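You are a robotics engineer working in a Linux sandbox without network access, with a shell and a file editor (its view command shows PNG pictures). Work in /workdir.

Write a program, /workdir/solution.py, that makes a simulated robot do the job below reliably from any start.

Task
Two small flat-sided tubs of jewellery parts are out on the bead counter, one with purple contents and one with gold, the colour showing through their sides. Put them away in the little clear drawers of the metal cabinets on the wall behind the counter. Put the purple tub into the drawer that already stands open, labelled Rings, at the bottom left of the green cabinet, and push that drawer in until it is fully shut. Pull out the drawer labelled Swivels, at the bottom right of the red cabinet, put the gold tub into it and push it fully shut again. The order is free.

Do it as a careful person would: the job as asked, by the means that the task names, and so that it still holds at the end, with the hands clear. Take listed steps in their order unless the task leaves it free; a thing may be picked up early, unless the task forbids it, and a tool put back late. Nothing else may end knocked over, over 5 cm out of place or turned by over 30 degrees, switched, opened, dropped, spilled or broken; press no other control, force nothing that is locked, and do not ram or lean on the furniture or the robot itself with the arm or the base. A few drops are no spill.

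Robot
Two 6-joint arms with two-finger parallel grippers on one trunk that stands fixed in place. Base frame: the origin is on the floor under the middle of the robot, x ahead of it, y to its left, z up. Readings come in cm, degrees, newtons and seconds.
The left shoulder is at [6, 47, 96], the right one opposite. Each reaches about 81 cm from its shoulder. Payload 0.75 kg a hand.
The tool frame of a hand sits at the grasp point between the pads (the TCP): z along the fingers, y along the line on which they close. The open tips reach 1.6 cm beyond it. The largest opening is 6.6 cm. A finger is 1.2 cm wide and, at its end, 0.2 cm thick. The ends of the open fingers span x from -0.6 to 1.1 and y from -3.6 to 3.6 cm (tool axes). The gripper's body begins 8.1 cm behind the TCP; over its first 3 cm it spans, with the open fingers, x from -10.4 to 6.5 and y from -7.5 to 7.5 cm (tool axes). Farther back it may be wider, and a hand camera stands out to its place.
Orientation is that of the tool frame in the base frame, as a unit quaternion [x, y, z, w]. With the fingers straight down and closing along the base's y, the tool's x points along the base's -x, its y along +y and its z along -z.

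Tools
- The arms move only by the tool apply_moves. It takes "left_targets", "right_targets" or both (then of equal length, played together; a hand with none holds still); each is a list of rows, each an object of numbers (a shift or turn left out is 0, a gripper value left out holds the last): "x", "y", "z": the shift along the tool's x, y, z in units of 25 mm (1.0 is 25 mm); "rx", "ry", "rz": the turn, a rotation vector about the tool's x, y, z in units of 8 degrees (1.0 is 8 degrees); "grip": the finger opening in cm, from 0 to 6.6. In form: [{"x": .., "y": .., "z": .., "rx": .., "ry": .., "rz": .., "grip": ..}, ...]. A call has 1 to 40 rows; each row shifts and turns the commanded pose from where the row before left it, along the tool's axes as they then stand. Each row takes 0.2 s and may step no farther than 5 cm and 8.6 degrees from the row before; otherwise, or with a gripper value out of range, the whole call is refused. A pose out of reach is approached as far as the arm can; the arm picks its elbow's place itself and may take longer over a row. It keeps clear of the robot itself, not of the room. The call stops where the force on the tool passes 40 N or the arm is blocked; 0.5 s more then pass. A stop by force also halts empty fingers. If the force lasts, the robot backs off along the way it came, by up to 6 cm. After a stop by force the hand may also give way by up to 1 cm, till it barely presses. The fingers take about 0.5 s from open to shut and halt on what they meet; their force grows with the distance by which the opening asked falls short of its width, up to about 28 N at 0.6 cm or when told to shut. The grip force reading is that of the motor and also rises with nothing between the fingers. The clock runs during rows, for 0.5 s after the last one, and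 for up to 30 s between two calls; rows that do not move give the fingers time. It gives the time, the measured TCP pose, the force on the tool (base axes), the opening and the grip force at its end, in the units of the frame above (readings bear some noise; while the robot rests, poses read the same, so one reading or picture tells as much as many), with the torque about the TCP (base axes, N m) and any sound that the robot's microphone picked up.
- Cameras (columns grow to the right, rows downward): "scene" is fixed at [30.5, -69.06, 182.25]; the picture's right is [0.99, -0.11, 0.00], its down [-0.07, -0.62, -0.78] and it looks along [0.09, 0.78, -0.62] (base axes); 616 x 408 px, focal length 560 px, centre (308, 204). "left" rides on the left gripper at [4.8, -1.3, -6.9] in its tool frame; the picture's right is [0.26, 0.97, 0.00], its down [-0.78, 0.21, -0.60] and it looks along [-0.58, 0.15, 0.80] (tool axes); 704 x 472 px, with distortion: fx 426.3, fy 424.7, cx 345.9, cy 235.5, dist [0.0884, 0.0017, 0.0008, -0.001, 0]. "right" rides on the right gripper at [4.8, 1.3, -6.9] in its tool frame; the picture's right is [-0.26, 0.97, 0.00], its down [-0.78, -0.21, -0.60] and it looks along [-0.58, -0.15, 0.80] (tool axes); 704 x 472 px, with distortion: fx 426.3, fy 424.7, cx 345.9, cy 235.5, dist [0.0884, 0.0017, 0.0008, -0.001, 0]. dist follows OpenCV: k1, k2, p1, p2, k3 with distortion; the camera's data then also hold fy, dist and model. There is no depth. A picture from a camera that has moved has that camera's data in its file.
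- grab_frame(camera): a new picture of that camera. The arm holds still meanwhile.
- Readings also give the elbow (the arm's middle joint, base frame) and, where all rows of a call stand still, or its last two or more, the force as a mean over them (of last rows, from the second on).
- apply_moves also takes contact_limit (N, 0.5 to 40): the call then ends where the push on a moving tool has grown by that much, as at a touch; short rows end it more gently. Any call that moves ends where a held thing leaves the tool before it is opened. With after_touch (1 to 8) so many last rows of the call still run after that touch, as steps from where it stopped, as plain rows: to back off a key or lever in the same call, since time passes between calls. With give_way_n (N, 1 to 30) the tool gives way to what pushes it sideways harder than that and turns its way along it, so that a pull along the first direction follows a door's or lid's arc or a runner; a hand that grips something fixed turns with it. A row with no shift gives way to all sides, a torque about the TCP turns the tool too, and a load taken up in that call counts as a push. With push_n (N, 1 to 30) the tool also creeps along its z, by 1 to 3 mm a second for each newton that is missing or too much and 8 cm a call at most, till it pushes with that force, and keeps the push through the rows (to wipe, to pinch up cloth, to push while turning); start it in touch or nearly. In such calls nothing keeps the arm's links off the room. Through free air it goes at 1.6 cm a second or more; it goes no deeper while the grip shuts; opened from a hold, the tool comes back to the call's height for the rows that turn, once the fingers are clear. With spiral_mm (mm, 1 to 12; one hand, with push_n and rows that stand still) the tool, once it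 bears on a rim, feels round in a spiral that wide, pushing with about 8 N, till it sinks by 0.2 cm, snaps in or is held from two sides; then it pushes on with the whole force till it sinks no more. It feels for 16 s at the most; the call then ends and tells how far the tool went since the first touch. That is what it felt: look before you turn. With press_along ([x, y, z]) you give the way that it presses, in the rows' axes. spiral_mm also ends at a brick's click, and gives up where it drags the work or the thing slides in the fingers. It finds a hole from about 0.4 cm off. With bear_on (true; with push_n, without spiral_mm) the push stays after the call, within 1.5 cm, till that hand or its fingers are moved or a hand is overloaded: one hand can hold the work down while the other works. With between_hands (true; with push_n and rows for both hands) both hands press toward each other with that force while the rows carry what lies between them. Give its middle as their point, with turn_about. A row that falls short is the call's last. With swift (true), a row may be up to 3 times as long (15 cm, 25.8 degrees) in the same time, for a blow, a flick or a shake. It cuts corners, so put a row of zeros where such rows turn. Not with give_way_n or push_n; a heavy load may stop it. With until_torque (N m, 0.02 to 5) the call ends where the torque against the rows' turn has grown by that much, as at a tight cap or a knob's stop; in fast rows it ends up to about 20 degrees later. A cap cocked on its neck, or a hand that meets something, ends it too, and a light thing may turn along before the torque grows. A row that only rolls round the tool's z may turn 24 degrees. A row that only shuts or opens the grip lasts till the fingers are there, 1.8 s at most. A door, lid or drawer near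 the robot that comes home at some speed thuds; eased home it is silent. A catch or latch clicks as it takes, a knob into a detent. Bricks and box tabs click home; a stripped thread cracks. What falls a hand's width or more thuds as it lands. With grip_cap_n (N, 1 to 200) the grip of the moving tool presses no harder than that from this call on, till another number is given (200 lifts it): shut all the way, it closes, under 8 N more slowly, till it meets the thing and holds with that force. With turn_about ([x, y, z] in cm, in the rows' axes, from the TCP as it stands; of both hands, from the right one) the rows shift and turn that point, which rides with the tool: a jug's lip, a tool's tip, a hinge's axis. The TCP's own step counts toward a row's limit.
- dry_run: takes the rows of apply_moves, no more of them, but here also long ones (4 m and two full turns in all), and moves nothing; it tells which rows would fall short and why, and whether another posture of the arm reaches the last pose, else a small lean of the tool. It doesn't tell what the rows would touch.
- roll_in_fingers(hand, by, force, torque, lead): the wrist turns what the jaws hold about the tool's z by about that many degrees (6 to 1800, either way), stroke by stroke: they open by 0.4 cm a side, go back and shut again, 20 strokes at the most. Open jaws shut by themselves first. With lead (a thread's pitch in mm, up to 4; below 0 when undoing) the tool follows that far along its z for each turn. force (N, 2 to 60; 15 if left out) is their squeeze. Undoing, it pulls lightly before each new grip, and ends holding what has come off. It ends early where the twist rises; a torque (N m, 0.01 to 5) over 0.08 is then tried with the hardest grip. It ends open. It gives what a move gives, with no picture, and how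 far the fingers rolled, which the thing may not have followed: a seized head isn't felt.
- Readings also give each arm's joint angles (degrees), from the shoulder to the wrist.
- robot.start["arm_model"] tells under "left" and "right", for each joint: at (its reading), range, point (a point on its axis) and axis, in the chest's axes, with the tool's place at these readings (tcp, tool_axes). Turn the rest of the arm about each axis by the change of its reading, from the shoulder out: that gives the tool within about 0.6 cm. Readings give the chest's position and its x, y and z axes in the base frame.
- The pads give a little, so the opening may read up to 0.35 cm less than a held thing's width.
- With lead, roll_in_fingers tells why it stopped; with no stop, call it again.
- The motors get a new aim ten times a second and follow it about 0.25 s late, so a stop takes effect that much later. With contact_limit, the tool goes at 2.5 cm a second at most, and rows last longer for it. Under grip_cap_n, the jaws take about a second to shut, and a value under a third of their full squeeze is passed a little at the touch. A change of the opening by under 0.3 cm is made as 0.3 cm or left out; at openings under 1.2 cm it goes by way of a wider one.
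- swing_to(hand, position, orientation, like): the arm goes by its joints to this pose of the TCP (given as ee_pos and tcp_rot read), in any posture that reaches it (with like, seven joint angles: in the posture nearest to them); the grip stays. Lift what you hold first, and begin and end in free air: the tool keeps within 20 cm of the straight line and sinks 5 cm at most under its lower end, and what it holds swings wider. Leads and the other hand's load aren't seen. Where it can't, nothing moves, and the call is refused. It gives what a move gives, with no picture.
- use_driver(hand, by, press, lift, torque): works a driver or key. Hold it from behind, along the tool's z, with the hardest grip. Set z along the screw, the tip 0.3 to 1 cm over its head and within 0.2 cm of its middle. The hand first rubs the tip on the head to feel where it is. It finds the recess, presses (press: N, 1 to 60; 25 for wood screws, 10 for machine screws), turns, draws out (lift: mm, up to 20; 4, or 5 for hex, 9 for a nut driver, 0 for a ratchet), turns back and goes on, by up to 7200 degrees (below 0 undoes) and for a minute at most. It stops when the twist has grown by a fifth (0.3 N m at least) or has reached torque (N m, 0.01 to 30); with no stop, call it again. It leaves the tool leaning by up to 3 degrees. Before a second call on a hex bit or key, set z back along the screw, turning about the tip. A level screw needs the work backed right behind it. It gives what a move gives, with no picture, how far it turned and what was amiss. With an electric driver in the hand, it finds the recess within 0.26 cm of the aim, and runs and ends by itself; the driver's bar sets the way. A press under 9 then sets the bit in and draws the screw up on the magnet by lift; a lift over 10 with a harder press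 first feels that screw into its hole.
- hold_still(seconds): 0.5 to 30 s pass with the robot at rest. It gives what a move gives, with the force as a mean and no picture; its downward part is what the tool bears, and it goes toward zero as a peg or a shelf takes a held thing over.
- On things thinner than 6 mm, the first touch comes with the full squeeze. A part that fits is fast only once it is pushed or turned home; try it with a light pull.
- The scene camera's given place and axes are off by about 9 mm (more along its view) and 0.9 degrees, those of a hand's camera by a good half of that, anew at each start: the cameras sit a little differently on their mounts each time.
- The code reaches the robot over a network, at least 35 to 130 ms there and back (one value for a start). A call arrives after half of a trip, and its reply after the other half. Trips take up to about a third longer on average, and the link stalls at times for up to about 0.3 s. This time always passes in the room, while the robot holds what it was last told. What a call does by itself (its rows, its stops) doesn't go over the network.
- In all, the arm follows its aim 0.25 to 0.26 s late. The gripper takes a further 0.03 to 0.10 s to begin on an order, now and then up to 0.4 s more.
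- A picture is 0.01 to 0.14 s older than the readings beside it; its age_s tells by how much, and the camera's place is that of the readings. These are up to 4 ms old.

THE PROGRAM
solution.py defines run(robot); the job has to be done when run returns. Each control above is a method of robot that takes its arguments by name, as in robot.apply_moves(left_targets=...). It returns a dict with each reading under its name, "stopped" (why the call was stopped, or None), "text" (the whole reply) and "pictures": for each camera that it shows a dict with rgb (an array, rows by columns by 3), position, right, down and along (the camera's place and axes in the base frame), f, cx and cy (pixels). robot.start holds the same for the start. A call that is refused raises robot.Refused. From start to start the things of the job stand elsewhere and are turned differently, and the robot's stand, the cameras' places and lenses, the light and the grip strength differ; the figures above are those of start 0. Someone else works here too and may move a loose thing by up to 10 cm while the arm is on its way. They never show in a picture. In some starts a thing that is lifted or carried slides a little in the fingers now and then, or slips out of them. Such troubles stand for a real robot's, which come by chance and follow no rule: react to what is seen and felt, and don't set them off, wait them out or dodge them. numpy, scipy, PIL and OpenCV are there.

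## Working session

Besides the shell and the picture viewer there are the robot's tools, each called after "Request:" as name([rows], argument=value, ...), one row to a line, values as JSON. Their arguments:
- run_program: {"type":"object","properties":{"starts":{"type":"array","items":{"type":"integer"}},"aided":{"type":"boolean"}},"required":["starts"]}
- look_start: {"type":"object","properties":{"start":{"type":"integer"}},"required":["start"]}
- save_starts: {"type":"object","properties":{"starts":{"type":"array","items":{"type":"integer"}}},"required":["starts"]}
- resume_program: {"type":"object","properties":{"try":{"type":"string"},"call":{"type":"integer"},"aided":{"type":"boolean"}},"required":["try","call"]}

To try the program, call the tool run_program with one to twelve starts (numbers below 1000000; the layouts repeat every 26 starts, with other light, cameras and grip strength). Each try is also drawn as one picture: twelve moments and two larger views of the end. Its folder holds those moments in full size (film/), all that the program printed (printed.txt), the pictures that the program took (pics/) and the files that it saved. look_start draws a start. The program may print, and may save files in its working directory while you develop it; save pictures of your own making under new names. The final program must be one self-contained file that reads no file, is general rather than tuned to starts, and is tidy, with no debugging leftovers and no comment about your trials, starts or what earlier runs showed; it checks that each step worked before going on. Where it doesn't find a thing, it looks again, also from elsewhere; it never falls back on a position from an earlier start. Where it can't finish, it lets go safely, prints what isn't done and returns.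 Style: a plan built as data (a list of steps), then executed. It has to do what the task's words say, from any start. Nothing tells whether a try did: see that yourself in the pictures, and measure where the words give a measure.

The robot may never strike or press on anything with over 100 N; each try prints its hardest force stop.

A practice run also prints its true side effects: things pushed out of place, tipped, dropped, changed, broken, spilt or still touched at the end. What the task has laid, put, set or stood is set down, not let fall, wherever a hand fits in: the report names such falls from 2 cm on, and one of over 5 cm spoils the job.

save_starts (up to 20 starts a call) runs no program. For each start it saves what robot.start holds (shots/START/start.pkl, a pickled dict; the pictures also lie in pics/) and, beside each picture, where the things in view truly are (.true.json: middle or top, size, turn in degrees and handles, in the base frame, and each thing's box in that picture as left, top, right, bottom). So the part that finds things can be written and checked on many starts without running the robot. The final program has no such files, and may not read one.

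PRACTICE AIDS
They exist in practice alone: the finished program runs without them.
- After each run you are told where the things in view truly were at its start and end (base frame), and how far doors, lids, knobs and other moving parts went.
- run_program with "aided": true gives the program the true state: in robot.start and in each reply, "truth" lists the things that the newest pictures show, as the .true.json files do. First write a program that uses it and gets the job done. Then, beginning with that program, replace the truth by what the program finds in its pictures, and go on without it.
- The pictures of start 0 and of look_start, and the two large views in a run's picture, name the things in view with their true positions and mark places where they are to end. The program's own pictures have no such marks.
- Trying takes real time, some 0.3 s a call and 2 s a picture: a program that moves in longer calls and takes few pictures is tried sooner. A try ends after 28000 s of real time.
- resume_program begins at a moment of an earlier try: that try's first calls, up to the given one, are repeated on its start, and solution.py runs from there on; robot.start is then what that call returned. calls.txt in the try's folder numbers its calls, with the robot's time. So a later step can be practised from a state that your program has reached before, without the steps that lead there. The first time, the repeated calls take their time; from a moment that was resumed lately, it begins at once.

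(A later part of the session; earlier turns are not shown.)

Request:
run_program(starts=[2618,2624,2604,2612,2613,2619,2622,2609,2610,2620,2621,2623])

```text
start 2618: the program ran to its end; ended at 183 s after 99 calls; force stops 0; side effects: none; picture: runs/043_start2618/film.png
truly, at the start (base frame, cm): rings tub middle [29.4, -15.7, 87.4], turned 170.0 degrees; rings drawer middle [61.4, -12.8, 100.4], slid to 11.5 (shut 0.0, open 11.5); swivels drawer middle [72.9, 1.2, 100.4], slid to 0.0 (shut 0.0, open 11.5); swivels tub middle [34.9, -6.0, 87.4], turned -103.0 degrees; swivels compartment top [71.1, 1.2, 98.8], turned -90.0 degrees; kettle lid middle [41.1, -43.5, 107.5], turned to -0.0 degrees (shut 0.0, open 82.0); kettle middle [41.0, -46.3, 97.4], turned -90.0 degrees; kettle switch middle [31.3, -48.7, 89.8], turned to 0.0 degrees (shut 0.0, open 14.0); spare jar cap middle [38.0, 61.0, 94.1], turned -90.0 degrees; spare jar middle [38.0, 61.0, 90.2], turned -90.0 degrees; kettle base middle [41.0, -43.2, 87.1], turned -90.0 degrees; sequin bowl middle [48.7, 43.0, 88.8], turned 0.0 degrees; glass gravel jar cap middle [38.0, 73.0, 94.1], turned -90.0 degrees; glass gravel jar middle [38.0, 73.0, 90.2], turned -90.0 degrees; sequin spoon middle [46.7, 29.0, 86.7], turned 0.0 degrees; frames tub middle [70.1, -45.6, 113.5], turned -94.0 degrees
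truly, at the end (base frame, cm): rings tub middle [70.4, -12.7, 100.3], turned -83.0 degrees; rings drawer middle [72.9, -12.8, 100.4], slid to -0.0 (shut 0.0, open 11.5); swivels drawer middle [72.9, 1.2, 100.4], slid to -0.0 (shut 0.0, open 11.5); swivels tub middle [71.0, 0.6, 100.3], turned -93.0 degrees; swivels compartment top [71.1, 1.2, 98.8], turned -90.0 degrees; kettle lid middle [41.1, -43.5, 107.5], turned to -0.0 degrees (shut 0.0, open 82.0); kettle middle [41.0, -46.3, 97.4], turned -90.0 degrees; spare jar cap middle [38.0, 61.0, 94.1], turned -90.0 degrees; kettle switch middle [31.3, -48.7, 89.8], turned to 0.0 degrees (shut 0.0, open 14.0); spare jar middle [38.0, 61.0, 90.2], turned -90.0 degrees; kettle base middle [41.0, -43.2, 87.1], turned -90.0 degrees; sequin bowl middle [48.7, 43.0, 88.8], turned 0.0 degrees; glass gravel jar cap middle [38.0, 73.0, 94.1], turned -90.0 degrees; moons tub middle [70.1, 42.2, 120.1], turned -93.0 degrees; berries tub middle [70.1, -45.6, 120.1], turned -87.0 degrees; washers tub middle [70.1, 42.2, 126.7], turned -91.0 degrees
truly, parts that move: rings drawer slides from 0 (shut) to 115 (open) mm: 115 at the start, -0 to 115 on the way, -0 at the end; swivels drawer slides from 0 (shut) to 115 (open) mm: 0 at the start, 0 to 114.4 on the way, -0 at the end; kettle lid turns from 0 (shut) to 82 (open) degrees: -0 at the start, -0 to -0 on the way, -0 at the end; kettle switch turns from 0 (shut) to 14 (open) degrees: 0 at the start, 0 to 0 on the way, 0 at the end; snow drawer slides from 0 (shut) to 115 (open) mm: -0 at the start, -0 to -0 on the way, -0 at the end; wax drawer slides from 0 (shut) to 115 (open) mm: 0 at the start, 0 to 0 on the way, 0 at the end; crowns drawer slides from 0 (shut) to 115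 (open) mm: 0 at the start, 0 to 0 on the way, 0 at the end; suns drawer slides from 0 (shut) to 115 (open) mm: 0 at the start, 0 to 0 on the way, 0 at the end
Both tubs are put away and both drawers are shut.

start 2624: the program ran to its end; ended at 202 s after 105 calls; force stops 1, the hardest at 40 N; side effects: none; picture: runs/043_start2624/film.png
truly, at the start (base frame, cm): rings tub middle [36.6, -18.8, 87.4], turned -92.0 degrees; rings compartment top [59.6, -12.8, 98.8], turned -90.0 degrees; rings drawer middle [61.4, -12.8, 100.4], slid to 11.5 (shut 0.0, open 11.5); swivels drawer middle [72.9, 1.2, 100.4], slid to 0.0 (shut 0.0, open 11.5); swivels tub middle [39.1, -10.9, 87.4], turned 178.0 degrees; kettle lid middle [41.1, -43.5, 107.5], turned to -0.0 degrees (shut 0.0, open 82.0); kettle middle [41.0, -46.3, 97.4], turned -90.0 degrees; kettle switch middle [31.3, -48.7, 89.8], turned to 0.0 degrees (shut 0.0, open 14.0); spare jar cap middle [38.0, 61.0, 94.1], turned -90.0 degrees; sequin bowl middle [42.4, 43.0, 88.8], turned 0.0 degrees; spare jar middle [38.0, 61.0, 90.2], turned -90.0 degrees; kettle base middle [41.0, -43.2, 87.1], turned -90.0 degrees; glass gravel jar cap middle [38.0, 73.0, 94.1], turned -90.0 degrees; sequin spoon middle [40.4, 29.0, 86.7], turned 0.0 degrees; glass gravel jar middle [38.0, 73.0, 90.2], turned -90.0 degrees; portion cup middle [40.4, 19.0, 89.3], turned 0.0 degrees
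truly, at the end (base frame, cm): rings tub middle [70.8, -12.9, 100.3], turned -86.0 degrees; rings drawer middle [72.9, -12.8, 100.4], slid to -0.0 (shut 0.0, open 11.5); swivels drawer middle [72.9, 1.2, 100.4], slid to -0.0 (shut 0.0, open 11.5); swivels tub middle [71.3, 1.5, 100.3], turned -81.0 degrees; kettle lid middle [41.1, -43.5, 107.5], turned to -0.0 degrees (shut 0.0, open 82.0); kettle middle [41.0, -46.3, 97.4], turned -90.0 degrees; spare jar cap middle [38.0, 61.0, 94.1], turned -90.0 degrees; kettle switch middle [31.3, -48.7, 89.8], turned to 0.0 degrees (shut 0.0, open 14.0); sequin bowl middle [42.4, 43.0, 88.8], turned 0.0 degrees; spare jar middle [38.0, 61.0, 90.2], turned -90.0 degrees; kettle base middle [41.0, -43.2, 87.1], turned -90.0 degrees; glass gravel jar cap middle [38.0, 73.0, 94.1], turned -90.0 degrees; sequin spoon middle [40.4, 29.0, 86.7], turned 0.0 degrees; berries drawer middle [72.9, -45.6, 120.2], slid to 0.0 (shut 0.0, open 11.5); moons drawer middle [72.9, 42.2, 120.2], slid to 0.0 (shut 0.0, open 11.5); glass gravel jar middle [38.0, 73.0, 90.2], turned -90.0 degrees
truly, parts that move: rings drawer slides from 0 (shut) to 115 (open) mm: 115 at the start, -0 to 115 on the way, -0 at the end; swivels drawer slides from 0 (shut) to 115 (open) mm: 0 at the start, 0 to 115 on the way, -0 at the end; kettle lid turns from 0 (shut) to 82 (open) degrees: -0 at the start, -0 to -0 on the way, -0 at the end; kettle switch turns from 0 (shut) to 14 (open) degrees: 0 at the start, 0 to 0 on the way, 0 at the end; snow drawer slides from 0 (shut) to 115 (open) mm: -0 at the start, -0 to -0 on the way, -0 at the end; wax drawer slides from 0 (shut) to 115 (open) mm: 0 at the start, 0 to 0 on the way, 0 at the end; crowns drawer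 slides from 0 (shut) to 115 (open) mm: 0 at the start, 0 to 0 on the way, 0 at the end; suns drawer slides from 0 (shut) to 115 (open) mm: 0 at the start, 0 to 0 on the way, 0 at the end
Both tubs are put away and both drawers are shut.

start 2604: the program ran to its end; ended at 201 s after 108 calls; force stops 2, the hardest at 40 N; side effects: none; picture: runs/043_start2604/film.png
truly, at the start (base frame, cm): rings tub middle [28.2, 2.2, 87.4], turned -174.0 degrees; rings compartment top [59.6, -2.8, 98.8], turned -90.0 degrees; rings drawer middle [61.4, -2.8, 100.4], slid to 11.5 (shut 0.0, open 11.5); swivels drawer middle [72.9, 11.2, 100.4], slid to 0.0 (shut 0.0, open 11.5); swivels tub middle [38.0, 14.3, 87.4], turned 72.0 degrees; kettle lid middle [41.1, -33.5, 107.5], turned to -0.0 degrees (shut 0.0, open 82.0); kettle middle [41.0, -36.3, 97.4], turned -90.0 degrees; kettle switch middle [31.3, -38.7, 89.8], turned to 0.0 degrees (shut 0.0, open 14.0); sequin bowl middle [38.0, 57.4, 88.8], turned 0.0 degrees; sequin spoon middle [36.0, 43.4, 86.7], turned 0.0 degrees; portion cup middle [36.0, 33.4, 89.3], turned 0.0 degrees; spare jar cap middle [38.0, 71.0, 94.1], turned -90.0 degrees; kettle base middle [41.0, -33.2, 87.1], turned -90.0 degrees; portion cup middle [36.0, 24.4, 89.3], turned 0.0 degrees; spare jar middle [38.0, 71.0, 90.2], turned -90.0 degrees; glass gravel jar cap middle [38.0, 83.0, 94.1], turned -90.0 degrees
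truly, at the end (base frame, cm): rings tub middle [70.2, -2.6, 100.3], turned -83.0 degrees; rings drawer middle [72.9, -2.8, 100.4], slid to -0.0 (shut 0.0, open 11.5); swivels drawer middle [72.9, 11.2, 100.4], slid to -0.0 (shut 0.0, open 11.5); swivels tub middle [70.6, 11.3, 100.3], turned 83.0 degrees; swivels compartment top [71.1, 11.2, 98.8], turned -90.0 degrees; kettle lid middle [41.1, -33.5, 107.5], turned to -0.0 degrees (shut 0.0, open 82.0); kettle middle [41.0, -36.3, 97.4], turned -90.0 degrees; kettle switch middle [31.3, -38.7, 89.8], turned to 0.0 degrees (shut 0.0, open 14.0); sequin bowl middle [38.0, 57.4, 88.8], turned 0.0 degrees; sequin spoon middle [36.0, 43.4, 86.7], turned 0.0 degrees; portion cup middle [36.0, 33.4, 89.3], turned 0.0 degrees; spare jar cap middle [38.0, 71.0, 94.1], turned -90.0 degrees; kettle base middle [41.0, -33.2, 87.1], turned -90.0 degrees; spare jar middle [38.0, 71.0, 90.2], turned -90.0 degrees; portion cup middle [36.0, 24.4, 89.3], turned 0.0 degrees; cubes drawer middle [72.9, 44.0, 120.2], slid to 0.0 (shut 0.0, open 11.5)
truly, parts that move: rings drawer slides from 0 (shut) to 115 (open) mm: 115 at the start, -0 to 115 on the way, -0 at the end; swivels drawer slides from 0 (shut) to 115 (open) mm: 0 at the start, 0 to 114.9 on the way, -0 at the end; kettle lid turns from 0 (shut) to 82 (open) degrees: -0 at the start, -0 to -0 on the way, -0 at the end; kettle switch turns from 0 (shut) to 14 (open) degrees: 0 at the start, 0 to 0 on the way, 0 at the end; snow drawer slides from 0 (shut) to 115 (open) mm: -0 at the start, -0 to -0 on the way, -0 at the end; wax drawer slides from 0 (shut) to 115 (open) mm: 0 at the start, 0 to 0 on the way, 0 at the end; crowns drawer slides from 0 (shut) to 115 (open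) mm: 0 at the start, 0 to 0 on the way, 0 at the end; suns drawer slides from 0 (shut) to 115 (open) mm: 0 at the start, 0 to 0 on the way, 0 at the end
Both tubs are put away and both drawers are shut.

start 2612: the program ran to its end; ended at 297 s after 151 calls; force stops 0; side effects: none; picture: runs/043_start2612/film.png
truly, at the start (base frame, cm): rings tub middle [28.7, -1.2, 87.4], turned -22.0 degrees; rings compartment top [59.6, -2.8, 98.8], turned -90.0 degrees; rings drawer middle [61.4, -2.8, 100.4], slid to 11.5 (shut 0.0, open 11.5); swivels drawer middle [72.9, 11.2, 100.4], slid to 0.0 (shut 0.0, open 11.5); swivels tub middle [35.3, 15.1, 87.4], turned -130.0 degrees; kettle lid middle [41.1, -33.5, 107.5], turned to -0.0 degrees (shut 0.0, open 82.0); kettle middle [41.0, -36.3, 97.4], turned -90.0 degrees; kettle switch middle [31.3, -38.7, 89.8], turned to 0.0 degrees (shut 0.0, open 14.0); sequin bowl middle [47.1, 53.0, 88.8], turned 0.0 degrees; spare jar cap middle [38.0, 71.0, 94.1], turned -90.0 degrees; kettle base middle [41.0, -33.2, 87.1], turned -90.0 degrees; sequin spoon middle [45.1, 39.0, 86.7], turned 0.0 degrees; portion cup middle [45.1, 29.0, 89.3], turned 0.0 degrees; spare jar middle [38.0, 71.0, 90.2], turned -90.0 degrees; lockets tub middle [70.1, 44.0, 113.5], turned -88.0 degrees; seals tub middle [70.1, -43.8, 113.5], turned -87.0 degrees
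truly, at the end (base frame, cm): rings tub middle [70.5, -2.4, 100.3], turned 97.0 degrees; rings compartment top [71.1, -2.8, 98.8], turned -90.0 degrees; rings drawer middle [72.9, -2.8, 100.4], slid to -0.0 (shut 0.0, open 11.5); swivels drawer middle [72.9, 11.2, 100.4], slid to -0.0 (shut 0.0, open 11.5); swivels tub middle [70.9, 11.2, 100.3], turned 86.0 degrees; kettle lid middle [41.1, -33.5, 107.5], turned to -0.0 degrees (shut 0.0, open 82.0); kettle middle [41.0, -36.3, 97.4], turned -90.0 degrees; kettle switch middle [31.3, -38.7, 89.8], turned to 0.0 degrees (shut 0.0, open 14.0); spare jar cap middle [38.0, 71.0, 94.1], turned -90.0 degrees; sequin bowl middle [47.1, 53.0, 88.8], turned 0.0 degrees; moons tub middle [70.1, 52.2, 120.1], turned -93.0 degrees; tacks tub middle [70.1, 44.0, 126.7], turned -92.0 degrees; washers tub middle [70.1, 52.2, 126.7], turned -91.0 degrees; kettle base middle [41.0, -33.2, 87.1], turned -90.0 degrees; sequin spoon middle [45.1, 39.0, 86.7], turned 0.0 degrees; lockets tub middle [70.1, 44.0, 113.5], turned -88.0 degrees
truly, parts that move: rings drawer slides from 0 (shut) to 115 (open) mm: 115 at the start, -0 to 115 on the way, -0 at the end; swivels drawer slides from 0 (shut) to 115 (open) mm: 0 at the start, 0 to 115 on the way, -0 at the end; kettle lid turns from 0 (shut) to 82 (open) degrees: -0 at the start, -0 to -0 on the way, -0 at the end; kettle switch turns from 0 (shut) to 14 (open) degrees: 0 at the start, 0 to 0 on the way, 0 at the end; snow drawer slides from 0 (shut) to 115 (open) mm: -0 at the start, -0 to -0 on the way, -0 at the end; wax drawer slides from 0 (shut) to 115 (open) mm: 0 at the start, 0 to 0 on the way, 0 at the end; crowns drawer slides from 0 (shut) to 115 (open) mm: 0 at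 the start, 0 to 0 on the way, 0 at the end; suns drawer slides from 0 (shut) to 115 (open) mm: 0 at the start, 0 to 0 on the way, 0 at the end
Trying to put the purple tub into the Rings drawer: the tub slipped out of the fingers.
Trying to put the gold tub into the Swivels drawer: the tub slipped out of the fingers.
Both tubs are put away and both drawers are shut.

start 2613: the program ran to its end; ended at 214 s after 107 calls; force stops 0; side effects: none; picture: runs/043_start2613/film.png
truly, at the start (base frame, cm): rings tub middle [32.8, -4.5, 87.4], turned 135.0 degrees; rings compartment top [59.6, -2.8, 98.8], turned -90.0 degrees; rings drawer middle [61.4, -2.8, 100.4], slid to 11.5 (shut 0.0, open 11.5); swivels drawer middle [72.9, 11.2, 100.4], slid to 0.0 (shut 0.0, open 11.5); swivels tub middle [40.9, 6.3, 87.4], turned 153.0 degrees; kettle lid middle [41.1, -33.5, 107.5], turned to -0.0 degrees (shut 0.0, open 82.0); kettle middle [41.0, -36.3, 97.4], turned -90.0 degrees; kettle switch middle [31.3, -38.7, 89.8], turned to 0.0 degrees (shut 0.0, open 14.0); sequin bowl middle [45.8, 53.0, 88.8], turned 0.0 degrees; spare jar cap middle [38.0, 71.0, 94.1], turned -90.0 degrees; kettle base middle [41.0, -33.2, 87.1], turned -90.0 degrees; sequin spoon middle [43.8, 39.0, 86.7], turned 0.0 degrees; portion cup middle [43.8, 29.0, 89.3], turned 0.0 degrees; spare jar middle [38.0, 71.0, 90.2], turned -90.0 degrees; seals tub middle [70.1, -43.8, 113.5], turned -87.0 degrees; lockets tub middle [70.1, 44.0, 113.5], turned -88.0 degrees
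truly, at the end (base frame, cm): rings tub middle [70.8, -2.3, 100.3], turned -82.0 degrees; rings drawer middle [72.9, -2.8, 100.4], slid to -0.0 (shut 0.0, open 11.5); swivels drawer middle [72.9, 11.2, 100.4], slid to -0.0 (shut 0.0, open 11.5); swivels tub middle [70.6, 11.2, 100.3], turned -92.0 degrees; kettle lid middle [41.1, -33.5, 107.5], turned to -0.0 degrees (shut 0.0, open 82.0); kettle middle [41.0, -36.3, 97.4], turned -90.0 degrees; kettle switch middle [31.3, -38.7, 89.8], turned to 0.0 degrees (shut 0.0, open 14.0); sequin bowl middle [45.8, 53.0, 88.8], turned 0.0 degrees; kettle base middle [41.0, -33.2, 87.1], turned -90.0 degrees; sequin spoon middle [43.8, 39.0, 86.7], turned 0.0 degrees; moons tub middle [70.1, 52.2, 120.1], turned -93.0 degrees; tacks tub middle [70.1, 44.0, 126.7], turned -92.0 degrees; fins tub middle [70.1, -43.8, 126.7], turned -92.0 degrees; washers tub middle [70.1, 52.2, 126.7], turned -91.0 degrees; portion cup middle [43.8, 29.0, 89.3], turned 0.0 degrees; lockets tub middle [70.1, 44.0, 113.5], turned -88.0 degrees
truly, parts that move: rings drawer slides from 0 (shut) to 115 (open) mm: 115 at the start, -0 to 115 on the way, -0 at the end; swivels drawer slides from 0 (shut) to 115 (open) mm: 0 at the start, 0 to 115 on the way, -0 at the end; kettle lid turns from 0 (shut) to 82 (open) degrees: -0 at the start, -0 to -0 on the way, -0 at the end; kettle switch turns from 0 (shut) to 14 (open) degrees: 0 at the start, 0 to 0 on the way, 0 at the end; snow drawer slides from 0 (shut) to 115 (open) mm: -0 at the start, -0 to -0 on the way, -0 at the end; wax drawer slides from 0 (shut) to 115 (open) mm: 0 at the start, 0 to 0 on the way, 0 at the end; suns drawer slides from 0 (shut) to 115 (open) mm: 0 at the start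, 0 to 0 on the way, 0 at the end; crowns drawer slides from 0 (shut) to 115 (open) mm: 0 at the start, 0 to 0 on the way, 0 at the end
Both tubs are put away and both drawers are shut.

start 2619: the program ran to its end; ended at 191 s after 104 calls; force stops 0; side effects: none; picture: runs/043_start2619/film.png
truly, at the start (base frame, cm): rings tub middle [29.8, -8.7, 87.4], turned 92.0 degrees; rings compartment top [59.6, -2.8, 98.8], turned -90.0 degrees; rings drawer middle [61.4, -2.8, 100.4], slid to 11.5 (shut 0.0, open 11.5); swivels drawer middle [72.9, 11.2, 100.4], slid to 0.0 (shut 0.0, open 11.5); swivels tub middle [39.9, 3.2, 87.4], turned 154.0 degrees; kettle lid middle [41.1, -33.5, 107.5], turned to -0.0 degrees (shut 0.0, open 82.0); kettle middle [41.0, -36.3, 97.4], turned -90.0 degrees; kettle switch middle [31.3, -38.7, 89.8], turned to 0.0 degrees (shut 0.0, open 14.0); sequin bowl middle [47.3, 53.0, 88.8], turned 0.0 degrees; spare jar cap middle [38.0, 71.0, 94.1], turned -90.0 degrees; kettle base middle [41.0, -33.2, 87.1], turned -90.0 degrees; sequin spoon middle [45.3, 39.0, 86.7], turned 0.0 degrees; spare jar middle [38.0, 71.0, 90.2], turned -90.0 degrees; seals tub middle [70.1, -43.8, 113.5], turned -87.0 degrees; portion cup middle [45.3, 20.0, 89.3], turned 0.0 degrees; coins tub middle [70.1, -43.8, 106.9], turned -92.0 degrees
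truly, at the end (base frame, cm): rings tub middle [72.1, -2.4, 100.3], turned 99.0 degrees; rings drawer middle [72.8, -2.8, 100.4], slid to 0.05 (shut 0.0, open 11.5); swivels drawer middle [72.9, 11.2, 100.4], slid to -0.0 (shut 0.0, open 11.5); swivels tub middle [69.8, 11.3, 100.3], turned 90.0 degrees; kettle lid middle [41.1, -33.5, 107.5], turned to -0.0 degrees (shut 0.0, open 82.0); kettle middle [41.0, -36.3, 97.4], turned -90.0 degrees; kettle switch middle [31.3, -38.7, 89.8], turned to 0.0 degrees (shut 0.0, open 14.0); sequin bowl middle [47.3, 53.0, 88.8], turned 0.0 degrees; kettle base middle [41.0, -33.2, 87.1], turned -90.0 degrees; sequin spoon middle [45.3, 39.0, 86.7], turned 0.0 degrees; portion cup middle [45.3, 29.0, 89.3], turned 0.0 degrees; seals tub middle [70.1, -43.8, 113.5], turned -87.0 degrees; berries tub middle [70.1, -35.6, 120.1], turned -87.0 degrees; chains tub middle [70.1, 35.8, 113.5], turned -92.0 degrees; wings tub middle [70.1, -35.6, 126.7], turned -92.0 degrees; frames tub middle [70.1, -35.6, 113.5], turned -94.0 degrees
truly, parts that move: rings drawer slides from 0 (shut) to 115 (open) mm: 115 at the start, -0 to 115 on the way, 0.5 at the end; swivels drawer slides from 0 (shut) to 115 (open) mm: 0 at the start, 0 to 112.6 on the way, -0 at the end; kettle lid turns from 0 (shut) to 82 (open) degrees: -0 at the start, -0 to -0 on the way, -0 at the end; kettle switch turns from 0 (shut) to 14 (open) degrees: 0 at the start, 0 to 0 on the way, 0 at the end; snow drawer slides from 0 (shut) to 115 (open) mm: -0 at the start, -0 to -0 on the way, -0 at the end; wax drawer slides from 0 (shut) to 115 (open) mm: 0 at the start, 0 to 0 on the way, 0 at the end; suns drawer slides from 0 (shut) to 115 (open) mm: 0 at the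 start, 0 to 0 on the way, 0 at the end; crowns drawer slides from 0 (shut) to 115 (open) mm: 0 at the start, 0 to 0 on the way, 0 at the end
Both tubs are put away and both drawers are shut.

start 2622: the program ran to its end; ended at 187 s after 101 calls; force stops 0; side effects: none; picture: runs/043_start2622/film.png
truly, at the start (base frame, cm): rings tub middle [28.7, 2.6, 87.4], turned 171.0 degrees; rings compartment top [59.6, -2.8, 98.8], turned -90.0 degrees; rings drawer middle [61.4, -2.8, 100.4], slid to 11.5 (shut 0.0, open 11.5); swivels drawer middle [72.9, 11.2, 100.4], slid to 0.0 (shut 0.0, open 11.5); swivels tub middle [36.1, 7.2, 87.4], turned 13.0 degrees; kettle lid middle [41.1, -33.5, 107.5], turned to -0.0 degrees (shut 0.0, open 82.0); kettle middle [41.0, -36.3, 97.4], turned -90.0 degrees; kettle switch middle [31.3, -38.7, 89.8], turned to 0.0 degrees (shut 0.0, open 14.0); sequin bowl middle [38.0, 55.8, 88.8], turned 0.0 degrees; sequin spoon middle [36.0, 41.8, 86.7], turned 0.0 degrees; portion cup middle [36.0, 31.8, 89.3], turned 0.0 degrees; spare jar cap middle [38.0, 71.0, 94.1], turned -90.0 degrees; kettle base middle [41.0, -33.2, 87.1], turned -90.0 degrees; spare jar middle [38.0, 71.0, 90.2], turned -90.0 degrees; portion cup middle [36.0, 22.8, 89.3], turned 0.0 degrees; lockets tub middle [70.1, 44.0, 113.5], turned -88.0 degrees
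truly, at the end (base frame, cm): rings tub middle [71.6, -2.7, 100.3], turned -81.0 degrees; rings drawer middle [72.9, -2.8, 100.4], slid to -0.0 (shut 0.0, open 11.5); swivels drawer middle [72.9, 11.2, 100.4], slid to -0.0 (shut 0.0, open 11.5); swivels tub middle [69.8, 11.2, 100.3], turned -88.0 degrees; kettle lid middle [41.1, -33.5, 107.5], turned to -0.0 degrees (shut 0.0, open 82.0); kettle middle [41.0, -36.3, 97.4], turned -90.0 degrees; kettle switch middle [31.3, -38.7, 89.8], turned to 0.0 degrees (shut 0.0, open 14.0); sequin bowl middle [38.0, 55.8, 88.8], turned 0.0 degrees; sequin spoon middle [36.0, 41.8, 86.7], turned 0.0 degrees; portion cup middle [36.0, 31.8, 89.3], turned 0.0 degrees; spare jar cap middle [38.0, 71.0, 94.1], turned -90.0 degrees; moons tub middle [70.1, 52.2, 120.1], turned -93.0 degrees; kettle base middle [41.0, -33.2, 87.1], turned -90.0 degrees; tacks tub middle [70.1, 44.0, 126.7], turned -92.0 degrees; washers tub middle [70.1, 52.2, 126.7], turned -91.0 degrees; lockets tub middle [70.1, 44.0, 113.5], turned -88.0 degrees
truly, parts that move: rings drawer slides from 0 (shut) to 115 (open) mm: 115 at the start, -0 to 115 on the way, -0 at the end; swivels drawer slides from 0 (shut) to 115 (open) mm: 0 at the start, 0 to 111.8 on the way, -0 at the end; kettle lid turns from 0 (shut) to 82 (open) degrees: -0 at the start, -0 to -0 on the way, -0 at the end; kettle switch turns from 0 (shut) to 14 (open) degrees: 0 at the start, 0 to 0 on the way, 0 at the end; snow drawer slides from 0 (shut) to 115 (open) mm: -0 at the start, -0 to -0 on the way, -0 at the end; wax drawer slides from 0 (shut) to 115 (open) mm: 0 at the start, 0 to 0 on the way, 0 at the end; crowns drawer slides from 0 (shut) to 115 (open) mm: 0 at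 the start, 0 to 0 on the way, 0 at the end; suns drawer slides from 0 (shut) to 115 (open) mm: 0 at the start, 0 to 0 on the way, 0 at the end
Both tubs are put away and both drawers are shut.

start 2609: the program ran to its end; ended at 202 s after 107 calls; force stops 0; side effects: none; picture: runs/043_start2609/film.png
truly, at the start (base frame, cm): rings tub middle [41.2, -3.5, 87.4], turned -92.0 degrees; rings compartment top [59.6, 2.2, 98.8], turned -90.0 degrees; rings drawer middle [61.4, 2.2, 100.4], slid to 11.5 (shut 0.0, open 11.5); swivels drawer middle [72.9, 16.2, 100.4], slid to 0.0 (shut 0.0, open 11.5); swivels tub middle [32.9, 10.1, 87.4], turned 137.0 degrees; swivels compartment top [71.1, 16.2, 98.8], turned -90.0 degrees; kettle lid middle [41.1, -28.5, 107.5], turned to -0.0 degrees (shut 0.0, open 82.0); kettle middle [41.0, -31.3, 97.4], turned -90.0 degrees; kettle switch middle [31.3, -33.7, 89.8], turned to 0.0 degrees (shut 0.0, open 14.0); portion cup middle [41.8, 34.0, 89.3], turned 0.0 degrees; sequin spoon middle [41.8, 44.0, 86.7], turned 0.0 degrees; sequin bowl middle [43.8, 58.0, 88.8], turned 0.0 degrees; kettle base middle [41.0, -28.2, 87.1], turned -90.0 degrees; portion cup middle [41.8, 25.0, 89.3], turned 0.0 degrees; spare jar cap middle [38.0, 76.0, 94.1], turned -90.0 degrees; lockets tub middle [70.1, 49.0, 113.5], turned -88.0 degrees
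truly, at the end (base frame, cm): rings tub middle [70.8, 2.2, 100.3], turned -92.0 degrees; rings compartment top [71.1, 2.2, 98.8], turned -90.0 degrees; rings drawer middle [72.9, 2.2, 100.4], slid to -0.0 (shut 0.0, open 11.5); swivels drawer middle [72.9, 16.2, 100.4], slid to -0.0 (shut 0.0, open 11.5); swivels tub middle [69.7, 16.2, 100.3], turned -90.0 degrees; swivels compartment top [71.1, 16.2, 98.8], turned -90.0 degrees; kettle lid middle [41.1, -28.5, 107.5], turned to -0.0 degrees (shut 0.0, open 82.0); kettle middle [41.0, -31.3, 97.4], turned -90.0 degrees; kettle switch middle [31.3, -33.7, 89.8], turned to 0.0 degrees (shut 0.0, open 14.0); kettle base middle [41.0, -28.2, 87.1], turned -90.0 degrees; sequin bowl middle [43.8, 58.0, 88.8], turned 0.0 degrees; sequin spoon middle [41.8, 44.0, 86.7], turned 0.0 degrees; tacks tub middle [70.1, 49.0, 126.7], turned -92.0 degrees; tubes tub middle [70.1, 40.8, 120.1], turned -91.0 degrees; staples tub middle [70.1, 40.8, 126.7], turned -93.0 degrees; lockets tub middle [70.1, 49.0, 113.5], turned -88.0 degrees
truly, parts that move: rings drawer slides from 0 (shut) to 115 (open) mm: 115 at the start, -0 to 115 on the way, -0 at the end; swivels drawer slides from 0 (shut) to 115 (open) mm: 0 at the start, 0 to 114.1 on the way, -0 at the end; kettle lid turns from 0 (shut) to 82 (open) degrees: -0 at the start, -0 to -0 on the way, -0 at the end; kettle switch turns from 0 (shut) to 14 (open) degrees: 0 at the start, 0 to 0 on the way, 0 at the end; snow drawer slides from 0 (shut) to 115 (open) mm: -0 at the start, -0 to -0 on the way, -0 at the end; wax drawer slides from 0 (shut) to 115 (open) mm: 0 at the start, 0 to 0 on the way, 0 at the end; crowns drawer slides from 0 (shut) to 115 (open) mm: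 0 at the start, 0 to 0 on the way, 0 at the end; suns drawer slides from 0 (shut) to 115 (open) mm: 0 at the start, 0 to 0 on the way, 0 at the end
Both tubs are put away and both drawers are shut.

start 2610: the program ran to its end; ended at 187 s after 103 calls; force stops 1, the hardest at 40 N; side effects: none; picture: runs/043_start2610/film.png
truly, at the start (base frame, cm): rings tub middle [29.7, -1.1, 87.4], turned -70.0 degrees; rings compartment top [59.6, 2.2, 98.8], turned -90.0 degrees; rings drawer middle [61.4, 2.2, 100.4], slid to 11.5 (shut 0.0, open 11.5); swivels drawer middle [72.9, 16.2, 100.4], slid to 0.0 (shut 0.0, open 11.5); swivels tub middle [26.9, 16.8, 87.4], turned -74.0 degrees; kettle lid middle [41.1, -28.5, 107.5], turned to -0.0 degrees (shut 0.0, open 82.0); kettle middle [41.0, -31.3, 97.4], turned -90.0 degrees; kettle switch middle [31.3, -33.7, 89.8], turned to 0.0 degrees (shut 0.0, open 14.0); sequin bowl middle [38.0, 54.7, 88.8], turned 0.0 degrees; sequin spoon middle [36.0, 40.7, 86.7], turned 0.0 degrees; portion cup middle [36.0, 30.7, 89.3], turned 0.0 degrees; kettle base middle [41.0, -28.2, 87.1], turned -90.0 degrees; spare jar cap middle [38.0, 76.0, 94.1], turned -90.0 degrees; portion cup middle [36.0, 21.7, 89.3], turned 0.0 degrees; spare jar middle [38.0, 76.0, 90.2], turned -90.0 degrees; chains tub middle [70.1, 40.8, 113.5], turned -92.0 degrees
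truly, at the end (base frame, cm): rings tub middle [71.0, 1.9, 100.3], turned -103.0 degrees; rings drawer middle [72.9, 2.2, 100.4], slid to -0.0 (shut 0.0, open 11.5); swivels drawer middle [72.9, 16.2, 100.4], slid to -0.0 (shut 0.0, open 11.5); swivels tub middle [70.8, 16.1, 100.3], turned 84.0 degrees; kettle lid middle [41.1, -28.5, 107.5], turned to -0.0 degrees (shut 0.0, open 82.0); kettle middle [41.0, -31.3, 97.4], turned -90.0 degrees; kettle switch middle [31.3, -33.7, 89.8], turned to 0.0 degrees (shut 0.0, open 14.0); sequin bowl middle [38.0, 54.7, 88.8], turned 0.0 degrees; sequin spoon middle [36.0, 40.7, 86.7], turned 0.0 degrees; kettle base middle [41.0, -28.2, 87.1], turned -90.0 degrees; portion cup middle [36.0, 30.7, 89.3], turned 0.0 degrees; chains tub middle [70.1, 40.8, 113.5], turned -92.0 degrees; nibs tub middle [70.1, 32.6, 126.7], turned -88.0 degrees; tubes drawer middle [72.9, 40.8, 120.2], slid to -0.0 (shut 0.0, open 11.5); cords tub middle [70.1, 32.6, 113.5], turned -94.0 degrees; seals tub middle [70.1, -38.8, 113.5], turned -87.0 degrees
truly, parts that move: rings drawer slides from 0 (shut) to 115 (open) mm: 115 at the start, -0 to 115 on the way, -0 at the end; swivels drawer slides from 0 (shut) to 115 (open) mm: 0 at the start, 0 to 115 on the way, -0 at the end; kettle lid turns from 0 (shut) to 82 (open) degrees: -0 at the start, -0 to -0 on the way, -0 at the end; kettle switch turns from 0 (shut) to 14 (open) degrees: 0 at the start, 0 to 0 on the way, 0 at the end; snow drawer slides from 0 (shut) to 115 (open) mm: -0 at the start, -0 to -0 on the way, -0 at the end; wax drawer slides from 0 (shut) to 115 (open) mm: 0 at the start, 0 to 0 on the way, 0 at the end; suns drawer slides from 0 (shut) to 115 (open) mm: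 0 at the start, 0 to 0 on the way, 0 at the end; crowns drawer slides from 0 (shut) to 115 (open) mm: 0 at the start, 0 to 0 on the way, 0 at the end
Both tubs are put away and both drawers are shut.

start 2620: the program ran to its end; ended at 193 s after 110 calls; force stops 1, the hardest at 40 N; side effects: none; picture: runs/043_start2620/film.png
truly, at the start (base frame, cm): rings tub middle [28.8, 3.2, 87.4], turned 65.0 degrees; rings drawer middle [61.4, 2.2, 100.4], slid to 11.5 (shut 0.0, open 11.5); swivels drawer middle [72.9, 16.2, 100.4], slid to 0.0 (shut 0.0, open 11.5); swivels tub middle [35.4, 14.4, 87.4], turned 28.0 degrees; kettle lid middle [41.1, -28.5, 107.5], turned to -0.0 degrees (shut 0.0, open 82.0); portion cup middle [36.0, 37.8, 89.3], turned 0.0 degrees; kettle middle [41.0, -31.3, 97.4], turned -90.0 degrees; kettle switch middle [31.3, -33.7, 89.8], turned to 0.0 degrees (shut 0.0, open 14.0); sequin spoon middle [36.0, 47.8, 86.7], turned 0.0 degrees; sequin bowl middle [38.0, 61.8, 88.8], turned 0.0 degrees; portion cup middle [36.0, 28.8, 89.3], turned 0.0 degrees; kettle base middle [41.0, -28.2, 87.1], turned -90.0 degrees; spare jar cap middle [38.0, 76.0, 94.1], turned -90.0 degrees; spare jar middle [38.0, 76.0, 90.2], turned -90.0 degrees; lockets tub middle [70.1, 49.0, 113.5], turned -88.0 degrees; chains tub middle [70.1, 40.8, 113.5], turned -92.0 degrees
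truly, at the end (base frame, cm): rings tub middle [71.0, 1.9, 100.3], turned 81.0 degrees; rings drawer middle [72.9, 2.2, 100.4], slid to -0.0 (shut 0.0, open 11.5); swivels drawer middle [72.9, 16.2, 100.4], slid to -0.0 (shut 0.0, open 11.5); swivels tub middle [71.2, 16.1, 100.3], turned -90.0 degrees; kettle lid middle [41.1, -28.5, 107.5], turned to -0.0 degrees (shut 0.0, open 82.0); kettle middle [41.0, -31.3, 97.4], turned -90.0 degrees; kettle switch middle [31.3, -33.7, 89.8], turned to 0.0 degrees (shut 0.0, open 14.0); portion cup middle [36.0, 37.8, 89.3], turned 0.0 degrees; sequin spoon middle [36.0, 47.8, 86.7], turned 0.0 degrees; sequin bowl middle [38.0, 61.8, 88.8], turned 0.0 degrees; kettle base middle [41.0, -28.2, 87.1], turned -90.0 degrees; portion cup middle [36.0, 28.8, 89.3], turned 0.0 degrees; tacks tub middle [70.1, 49.0, 126.7], turned -92.0 degrees; tubes tub middle [70.1, 40.8, 120.1], turned -91.0 degrees; lockets tub middle [70.1, 49.0, 113.5], turned -88.0 degrees; staples tub middle [70.1, 40.8, 126.7], turned -93.0 degrees
truly, parts that move: rings drawer slides from 0 (shut) to 115 (open) mm: 115 at the start, -0 to 115 on the way, -0 at the end; swivels drawer slides from 0 (shut) to 115 (open) mm: 0 at the start, 0 to 112.9 on the way, -0 at the end; kettle lid turns from 0 (shut) to 82 (open) degrees: -0 at the start, -0 to -0 on the way, -0 at the end; kettle switch turns from 0 (shut) to 14 (open) degrees: 0 at the start, 0 to 0 on the way, 0 at the end; snow drawer slides from 0 (shut) to 115 (open) mm: -0 at the start, -0 to -0 on the way, -0 at the end; wax drawer slides from 0 (shut) to 115 (open) mm: 0 at the start, 0 to 0 on the way, 0 at the end; crowns drawer slides from 0 (shut) to 115 (open) mm: 0 at the start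, 0 to 0 on the way, 0 at the end; suns drawer slides from 0 (shut) to 115 (open) mm: 0 at the start, 0 to 0 on the way, 0 at the end
Both tubs are put away and both drawers are shut.

start 2621: the program ran to its end; ended at 235 s after 133 calls; force stops 0; side effects: none; picture: runs/043_start2621/film.png
truly, at the start (base frame, cm): rings tub middle [40.5, -2.1, 87.4], turned 122.0 degrees; rings compartment top [59.6, 2.2, 98.8], turned -90.0 degrees; rings drawer middle [61.4, 2.2, 100.4], slid to 11.5 (shut 0.0, open 11.5); swivels drawer middle [72.9, 16.2, 100.4], slid to 0.0 (shut 0.0, open 11.5); swivels tub middle [34.8, 9.6, 87.4], turned -44.0 degrees; kettle lid middle [41.1, -28.5, 107.5], turned to -0.0 degrees (shut 0.0, open 82.0); kettle middle [41.0, -31.3, 97.4], turned -90.0 degrees; kettle switch middle [31.3, -33.7, 89.8], turned to 0.0 degrees (shut 0.0, open 14.0); portion cup middle [46.9, 34.0, 89.3], turned 0.0 degrees; sequin spoon middle [46.9, 44.0, 86.7], turned 0.0 degrees; sequin bowl middle [48.9, 58.0, 88.8], turned 0.0 degrees; kettle base middle [41.0, -28.2, 87.1], turned -90.0 degrees; spare jar cap middle [38.0, 76.0, 94.1], turned -90.0 degrees; portion cup middle [46.9, 25.0, 89.3], turned 0.0 degrees; spare jar middle [38.0, 76.0, 90.2], turned -90.0 degrees; fins tub middle [70.1, -38.8, 126.7], turned -92.0 degrees
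truly, at the end (base frame, cm): rings tub middle [70.8, 2.9, 100.3], turned 89.0 degrees; rings drawer middle [72.9, 2.2, 100.4], slid to -0.0 (shut 0.0, open 11.5); swivels drawer middle [72.9, 16.2, 100.4], slid to -0.0 (shut 0.0, open 11.5); swivels tub middle [71.1, 16.4, 100.3], turned -85.0 degrees; swivels compartment top [71.1, 16.2, 98.8], turned -90.0 degrees; kettle lid middle [41.1, -28.5, 107.5], turned to -0.0 degrees (shut 0.0, open 82.0); kettle middle [41.0, -31.3, 97.4], turned -90.0 degrees; kettle switch middle [31.3, -33.7, 89.8], turned to 0.0 degrees (shut 0.0, open 14.0); portion cup middle [46.9, 34.0, 89.3], turned 0.0 degrees; sequin bowl middle [48.9, 58.0, 88.8], turned 0.0 degrees; sequin spoon middle [46.9, 44.0, 86.7], turned 0.0 degrees; spare jar cap middle [38.0, 76.0, 94.1], turned -90.0 degrees; fins tub middle [70.1, -38.8, 126.7], turned -92.0 degrees; cubes drawer middle [72.9, 49.0, 120.2], slid to 0.0 (shut 0.0, open 11.5); kettle base middle [41.0, -28.2, 87.1], turned -90.0 degrees; tacks drawer middle [72.9, 49.0, 126.8], slid to 0.0 (shut 0.0, open 11.5)
truly, parts that move: rings drawer slides from 0 (shut) to 115 (open) mm: 115 at the start, -0 to 115 on the way, -0 at the end; swivels drawer slides from 0 (shut) to 115 (open) mm: 0 at the start, 0 to 115 on the way, -0 at the end; kettle lid turns from 0 (shut) to 82 (open) degrees: -0 at the start, -0 to -0 on the way, -0 at the end; kettle switch turns from 0 (shut) to 14 (open) degrees: 0 at the start, 0 to 0 on the way, 0 at the end; snow drawer slides from 0 (shut) to 115 (open) mm: -0 at the start, -0 to -0 on the way, -0 at the end; wax drawer slides from 0 (shut) to 115 (open) mm: 0 at the start, 0 to 0 on the way, 0 at the end; crowns drawer slides from 0 (shut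) to 115 (open) mm: 0 at the start, 0 to 0 on the way, 0 at the end; suns drawer slides from 0 (shut) to 115 (open) mm: 0 at the start, 0 to 0 on the way, 0 at the end
Trying to put the gold tub into the Swivels drawer: the tub slipped out of the fingers.
Both tubs are put away and both drawers are shut.

start 2623: the program ran to its end; ended at 259 s after 135 calls; force stops 1, the hardest at 40 N; side effects: none; picture: runs/043_start2623/film.png
truly, at the start (base frame, cm): rings tub middle [38.8, -0.6, 87.4], turned -8.0 degrees; rings drawer middle [61.4, 2.2, 100.4], slid to 11.5 (shut 0.0, open 11.5); swivels drawer middle [72.9, 16.2, 100.4], slid to 0.0 (shut 0.0, open 11.5); swivels tub middle [38.4, 8.1, 87.4], turned -93.0 degrees; kettle lid middle [41.1, -28.5, 107.5], turned to -0.0 degrees (shut 0.0, open 82.0); kettle middle [41.0, -31.3, 97.4], turned -90.0 degrees; kettle switch middle [31.3, -33.7, 89.8], turned to 0.0 degrees (shut 0.0, open 14.0); portion cup middle [44.1, 34.0, 89.3], turned 0.0 degrees; sequin spoon middle [44.1, 44.0, 86.7], turned 0.0 degrees; sequin bowl middle [46.1, 58.0, 88.8], turned 0.0 degrees; kettle base middle [41.0, -28.2, 87.1], turned -90.0 degrees; spare jar cap middle [38.0, 76.0, 94.1], turned -90.0 degrees; portion cup middle [44.1, 25.0, 89.3], turned 0.0 degrees; spare jar middle [38.0, 76.0, 90.2], turned -90.0 degrees; tubes tub middle [70.1, 40.8, 120.1], turned -91.0 degrees; seals tub middle [70.1, -38.8, 113.5], turned -87.0 degrees
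truly, at the end (base frame, cm): rings tub middle [71.5, 1.7, 100.3], turned 81.0 degrees; rings drawer middle [72.9, 2.2, 100.4], slid to -0.0 (shut 0.0, open 11.5); swivels drawer middle [72.9, 16.2, 100.4], slid to -0.0 (shut 0.0, open 11.5); swivels tub middle [70.3, 16.1, 100.3], turned -91.0 degrees; swivels compartment top [71.1, 16.2, 98.8], turned -90.0 degrees; kettle lid middle [41.1, -28.5, 107.5], turned to -0.0 degrees (shut 0.0, open 82.0); kettle middle [41.0, -31.3, 97.4], turned -90.0 degrees; kettle switch middle [31.3, -33.7, 89.8], turned to 0.0 degrees (shut 0.0, open 14.0); kettle base middle [41.0, -28.2, 87.1], turned -90.0 degrees; portion cup middle [44.1, 34.0, 89.3], turned 0.0 degrees; sequin bowl middle [46.1, 58.0, 88.8], turned 0.0 degrees; sequin spoon middle [44.1, 44.0, 86.7], turned 0.0 degrees; tubes tub middle [70.1, 40.8, 120.1], turned -91.0 degrees; staples tub middle [70.1, 40.8, 126.7], turned -93.0 degrees; spare jar cap middle [38.0, 76.0, 94.1], turned -90.0 degrees; bobbins tub middle [70.1, 49.0, 133.3], turned -92.0 degrees
truly, parts that move: rings drawer slides from 0 (shut) to 115 (open) mm: 115 at the start, -0 to 115 on the way, -0 at the end; swivels drawer slides from 0 (shut) to 115 (open) mm: 0 at the start, 0 to 115 on the way, -0 at the end; kettle lid turns from 0 (shut) to 82 (open) degrees: -0 at the start, -0 to -0 on the way, -0 at the end; kettle switch turns from 0 (shut) to 14 (open) degrees: 0 at the start, 0 to 0 on the way, 0 at the end; snow drawer slides from 0 (shut) to 115 (open) mm: -0 at the start, -0 to -0 on the way, -0 at the end; wax drawer slides from 0 (shut) to 115 (open) mm: 0 at the start, 0 to 0 on the way, 0 at the end; crowns drawer slides from 0 (shut) to 115 (open) mm: 0 at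 the start, 0 to 0 on the way, 0 at the end; suns drawer slides from 0 (shut) to 115 (open) mm: 0 at the start, 0 to 0 on the way, 0 at the end
Both tubs are put away and both drawers are shut.
```

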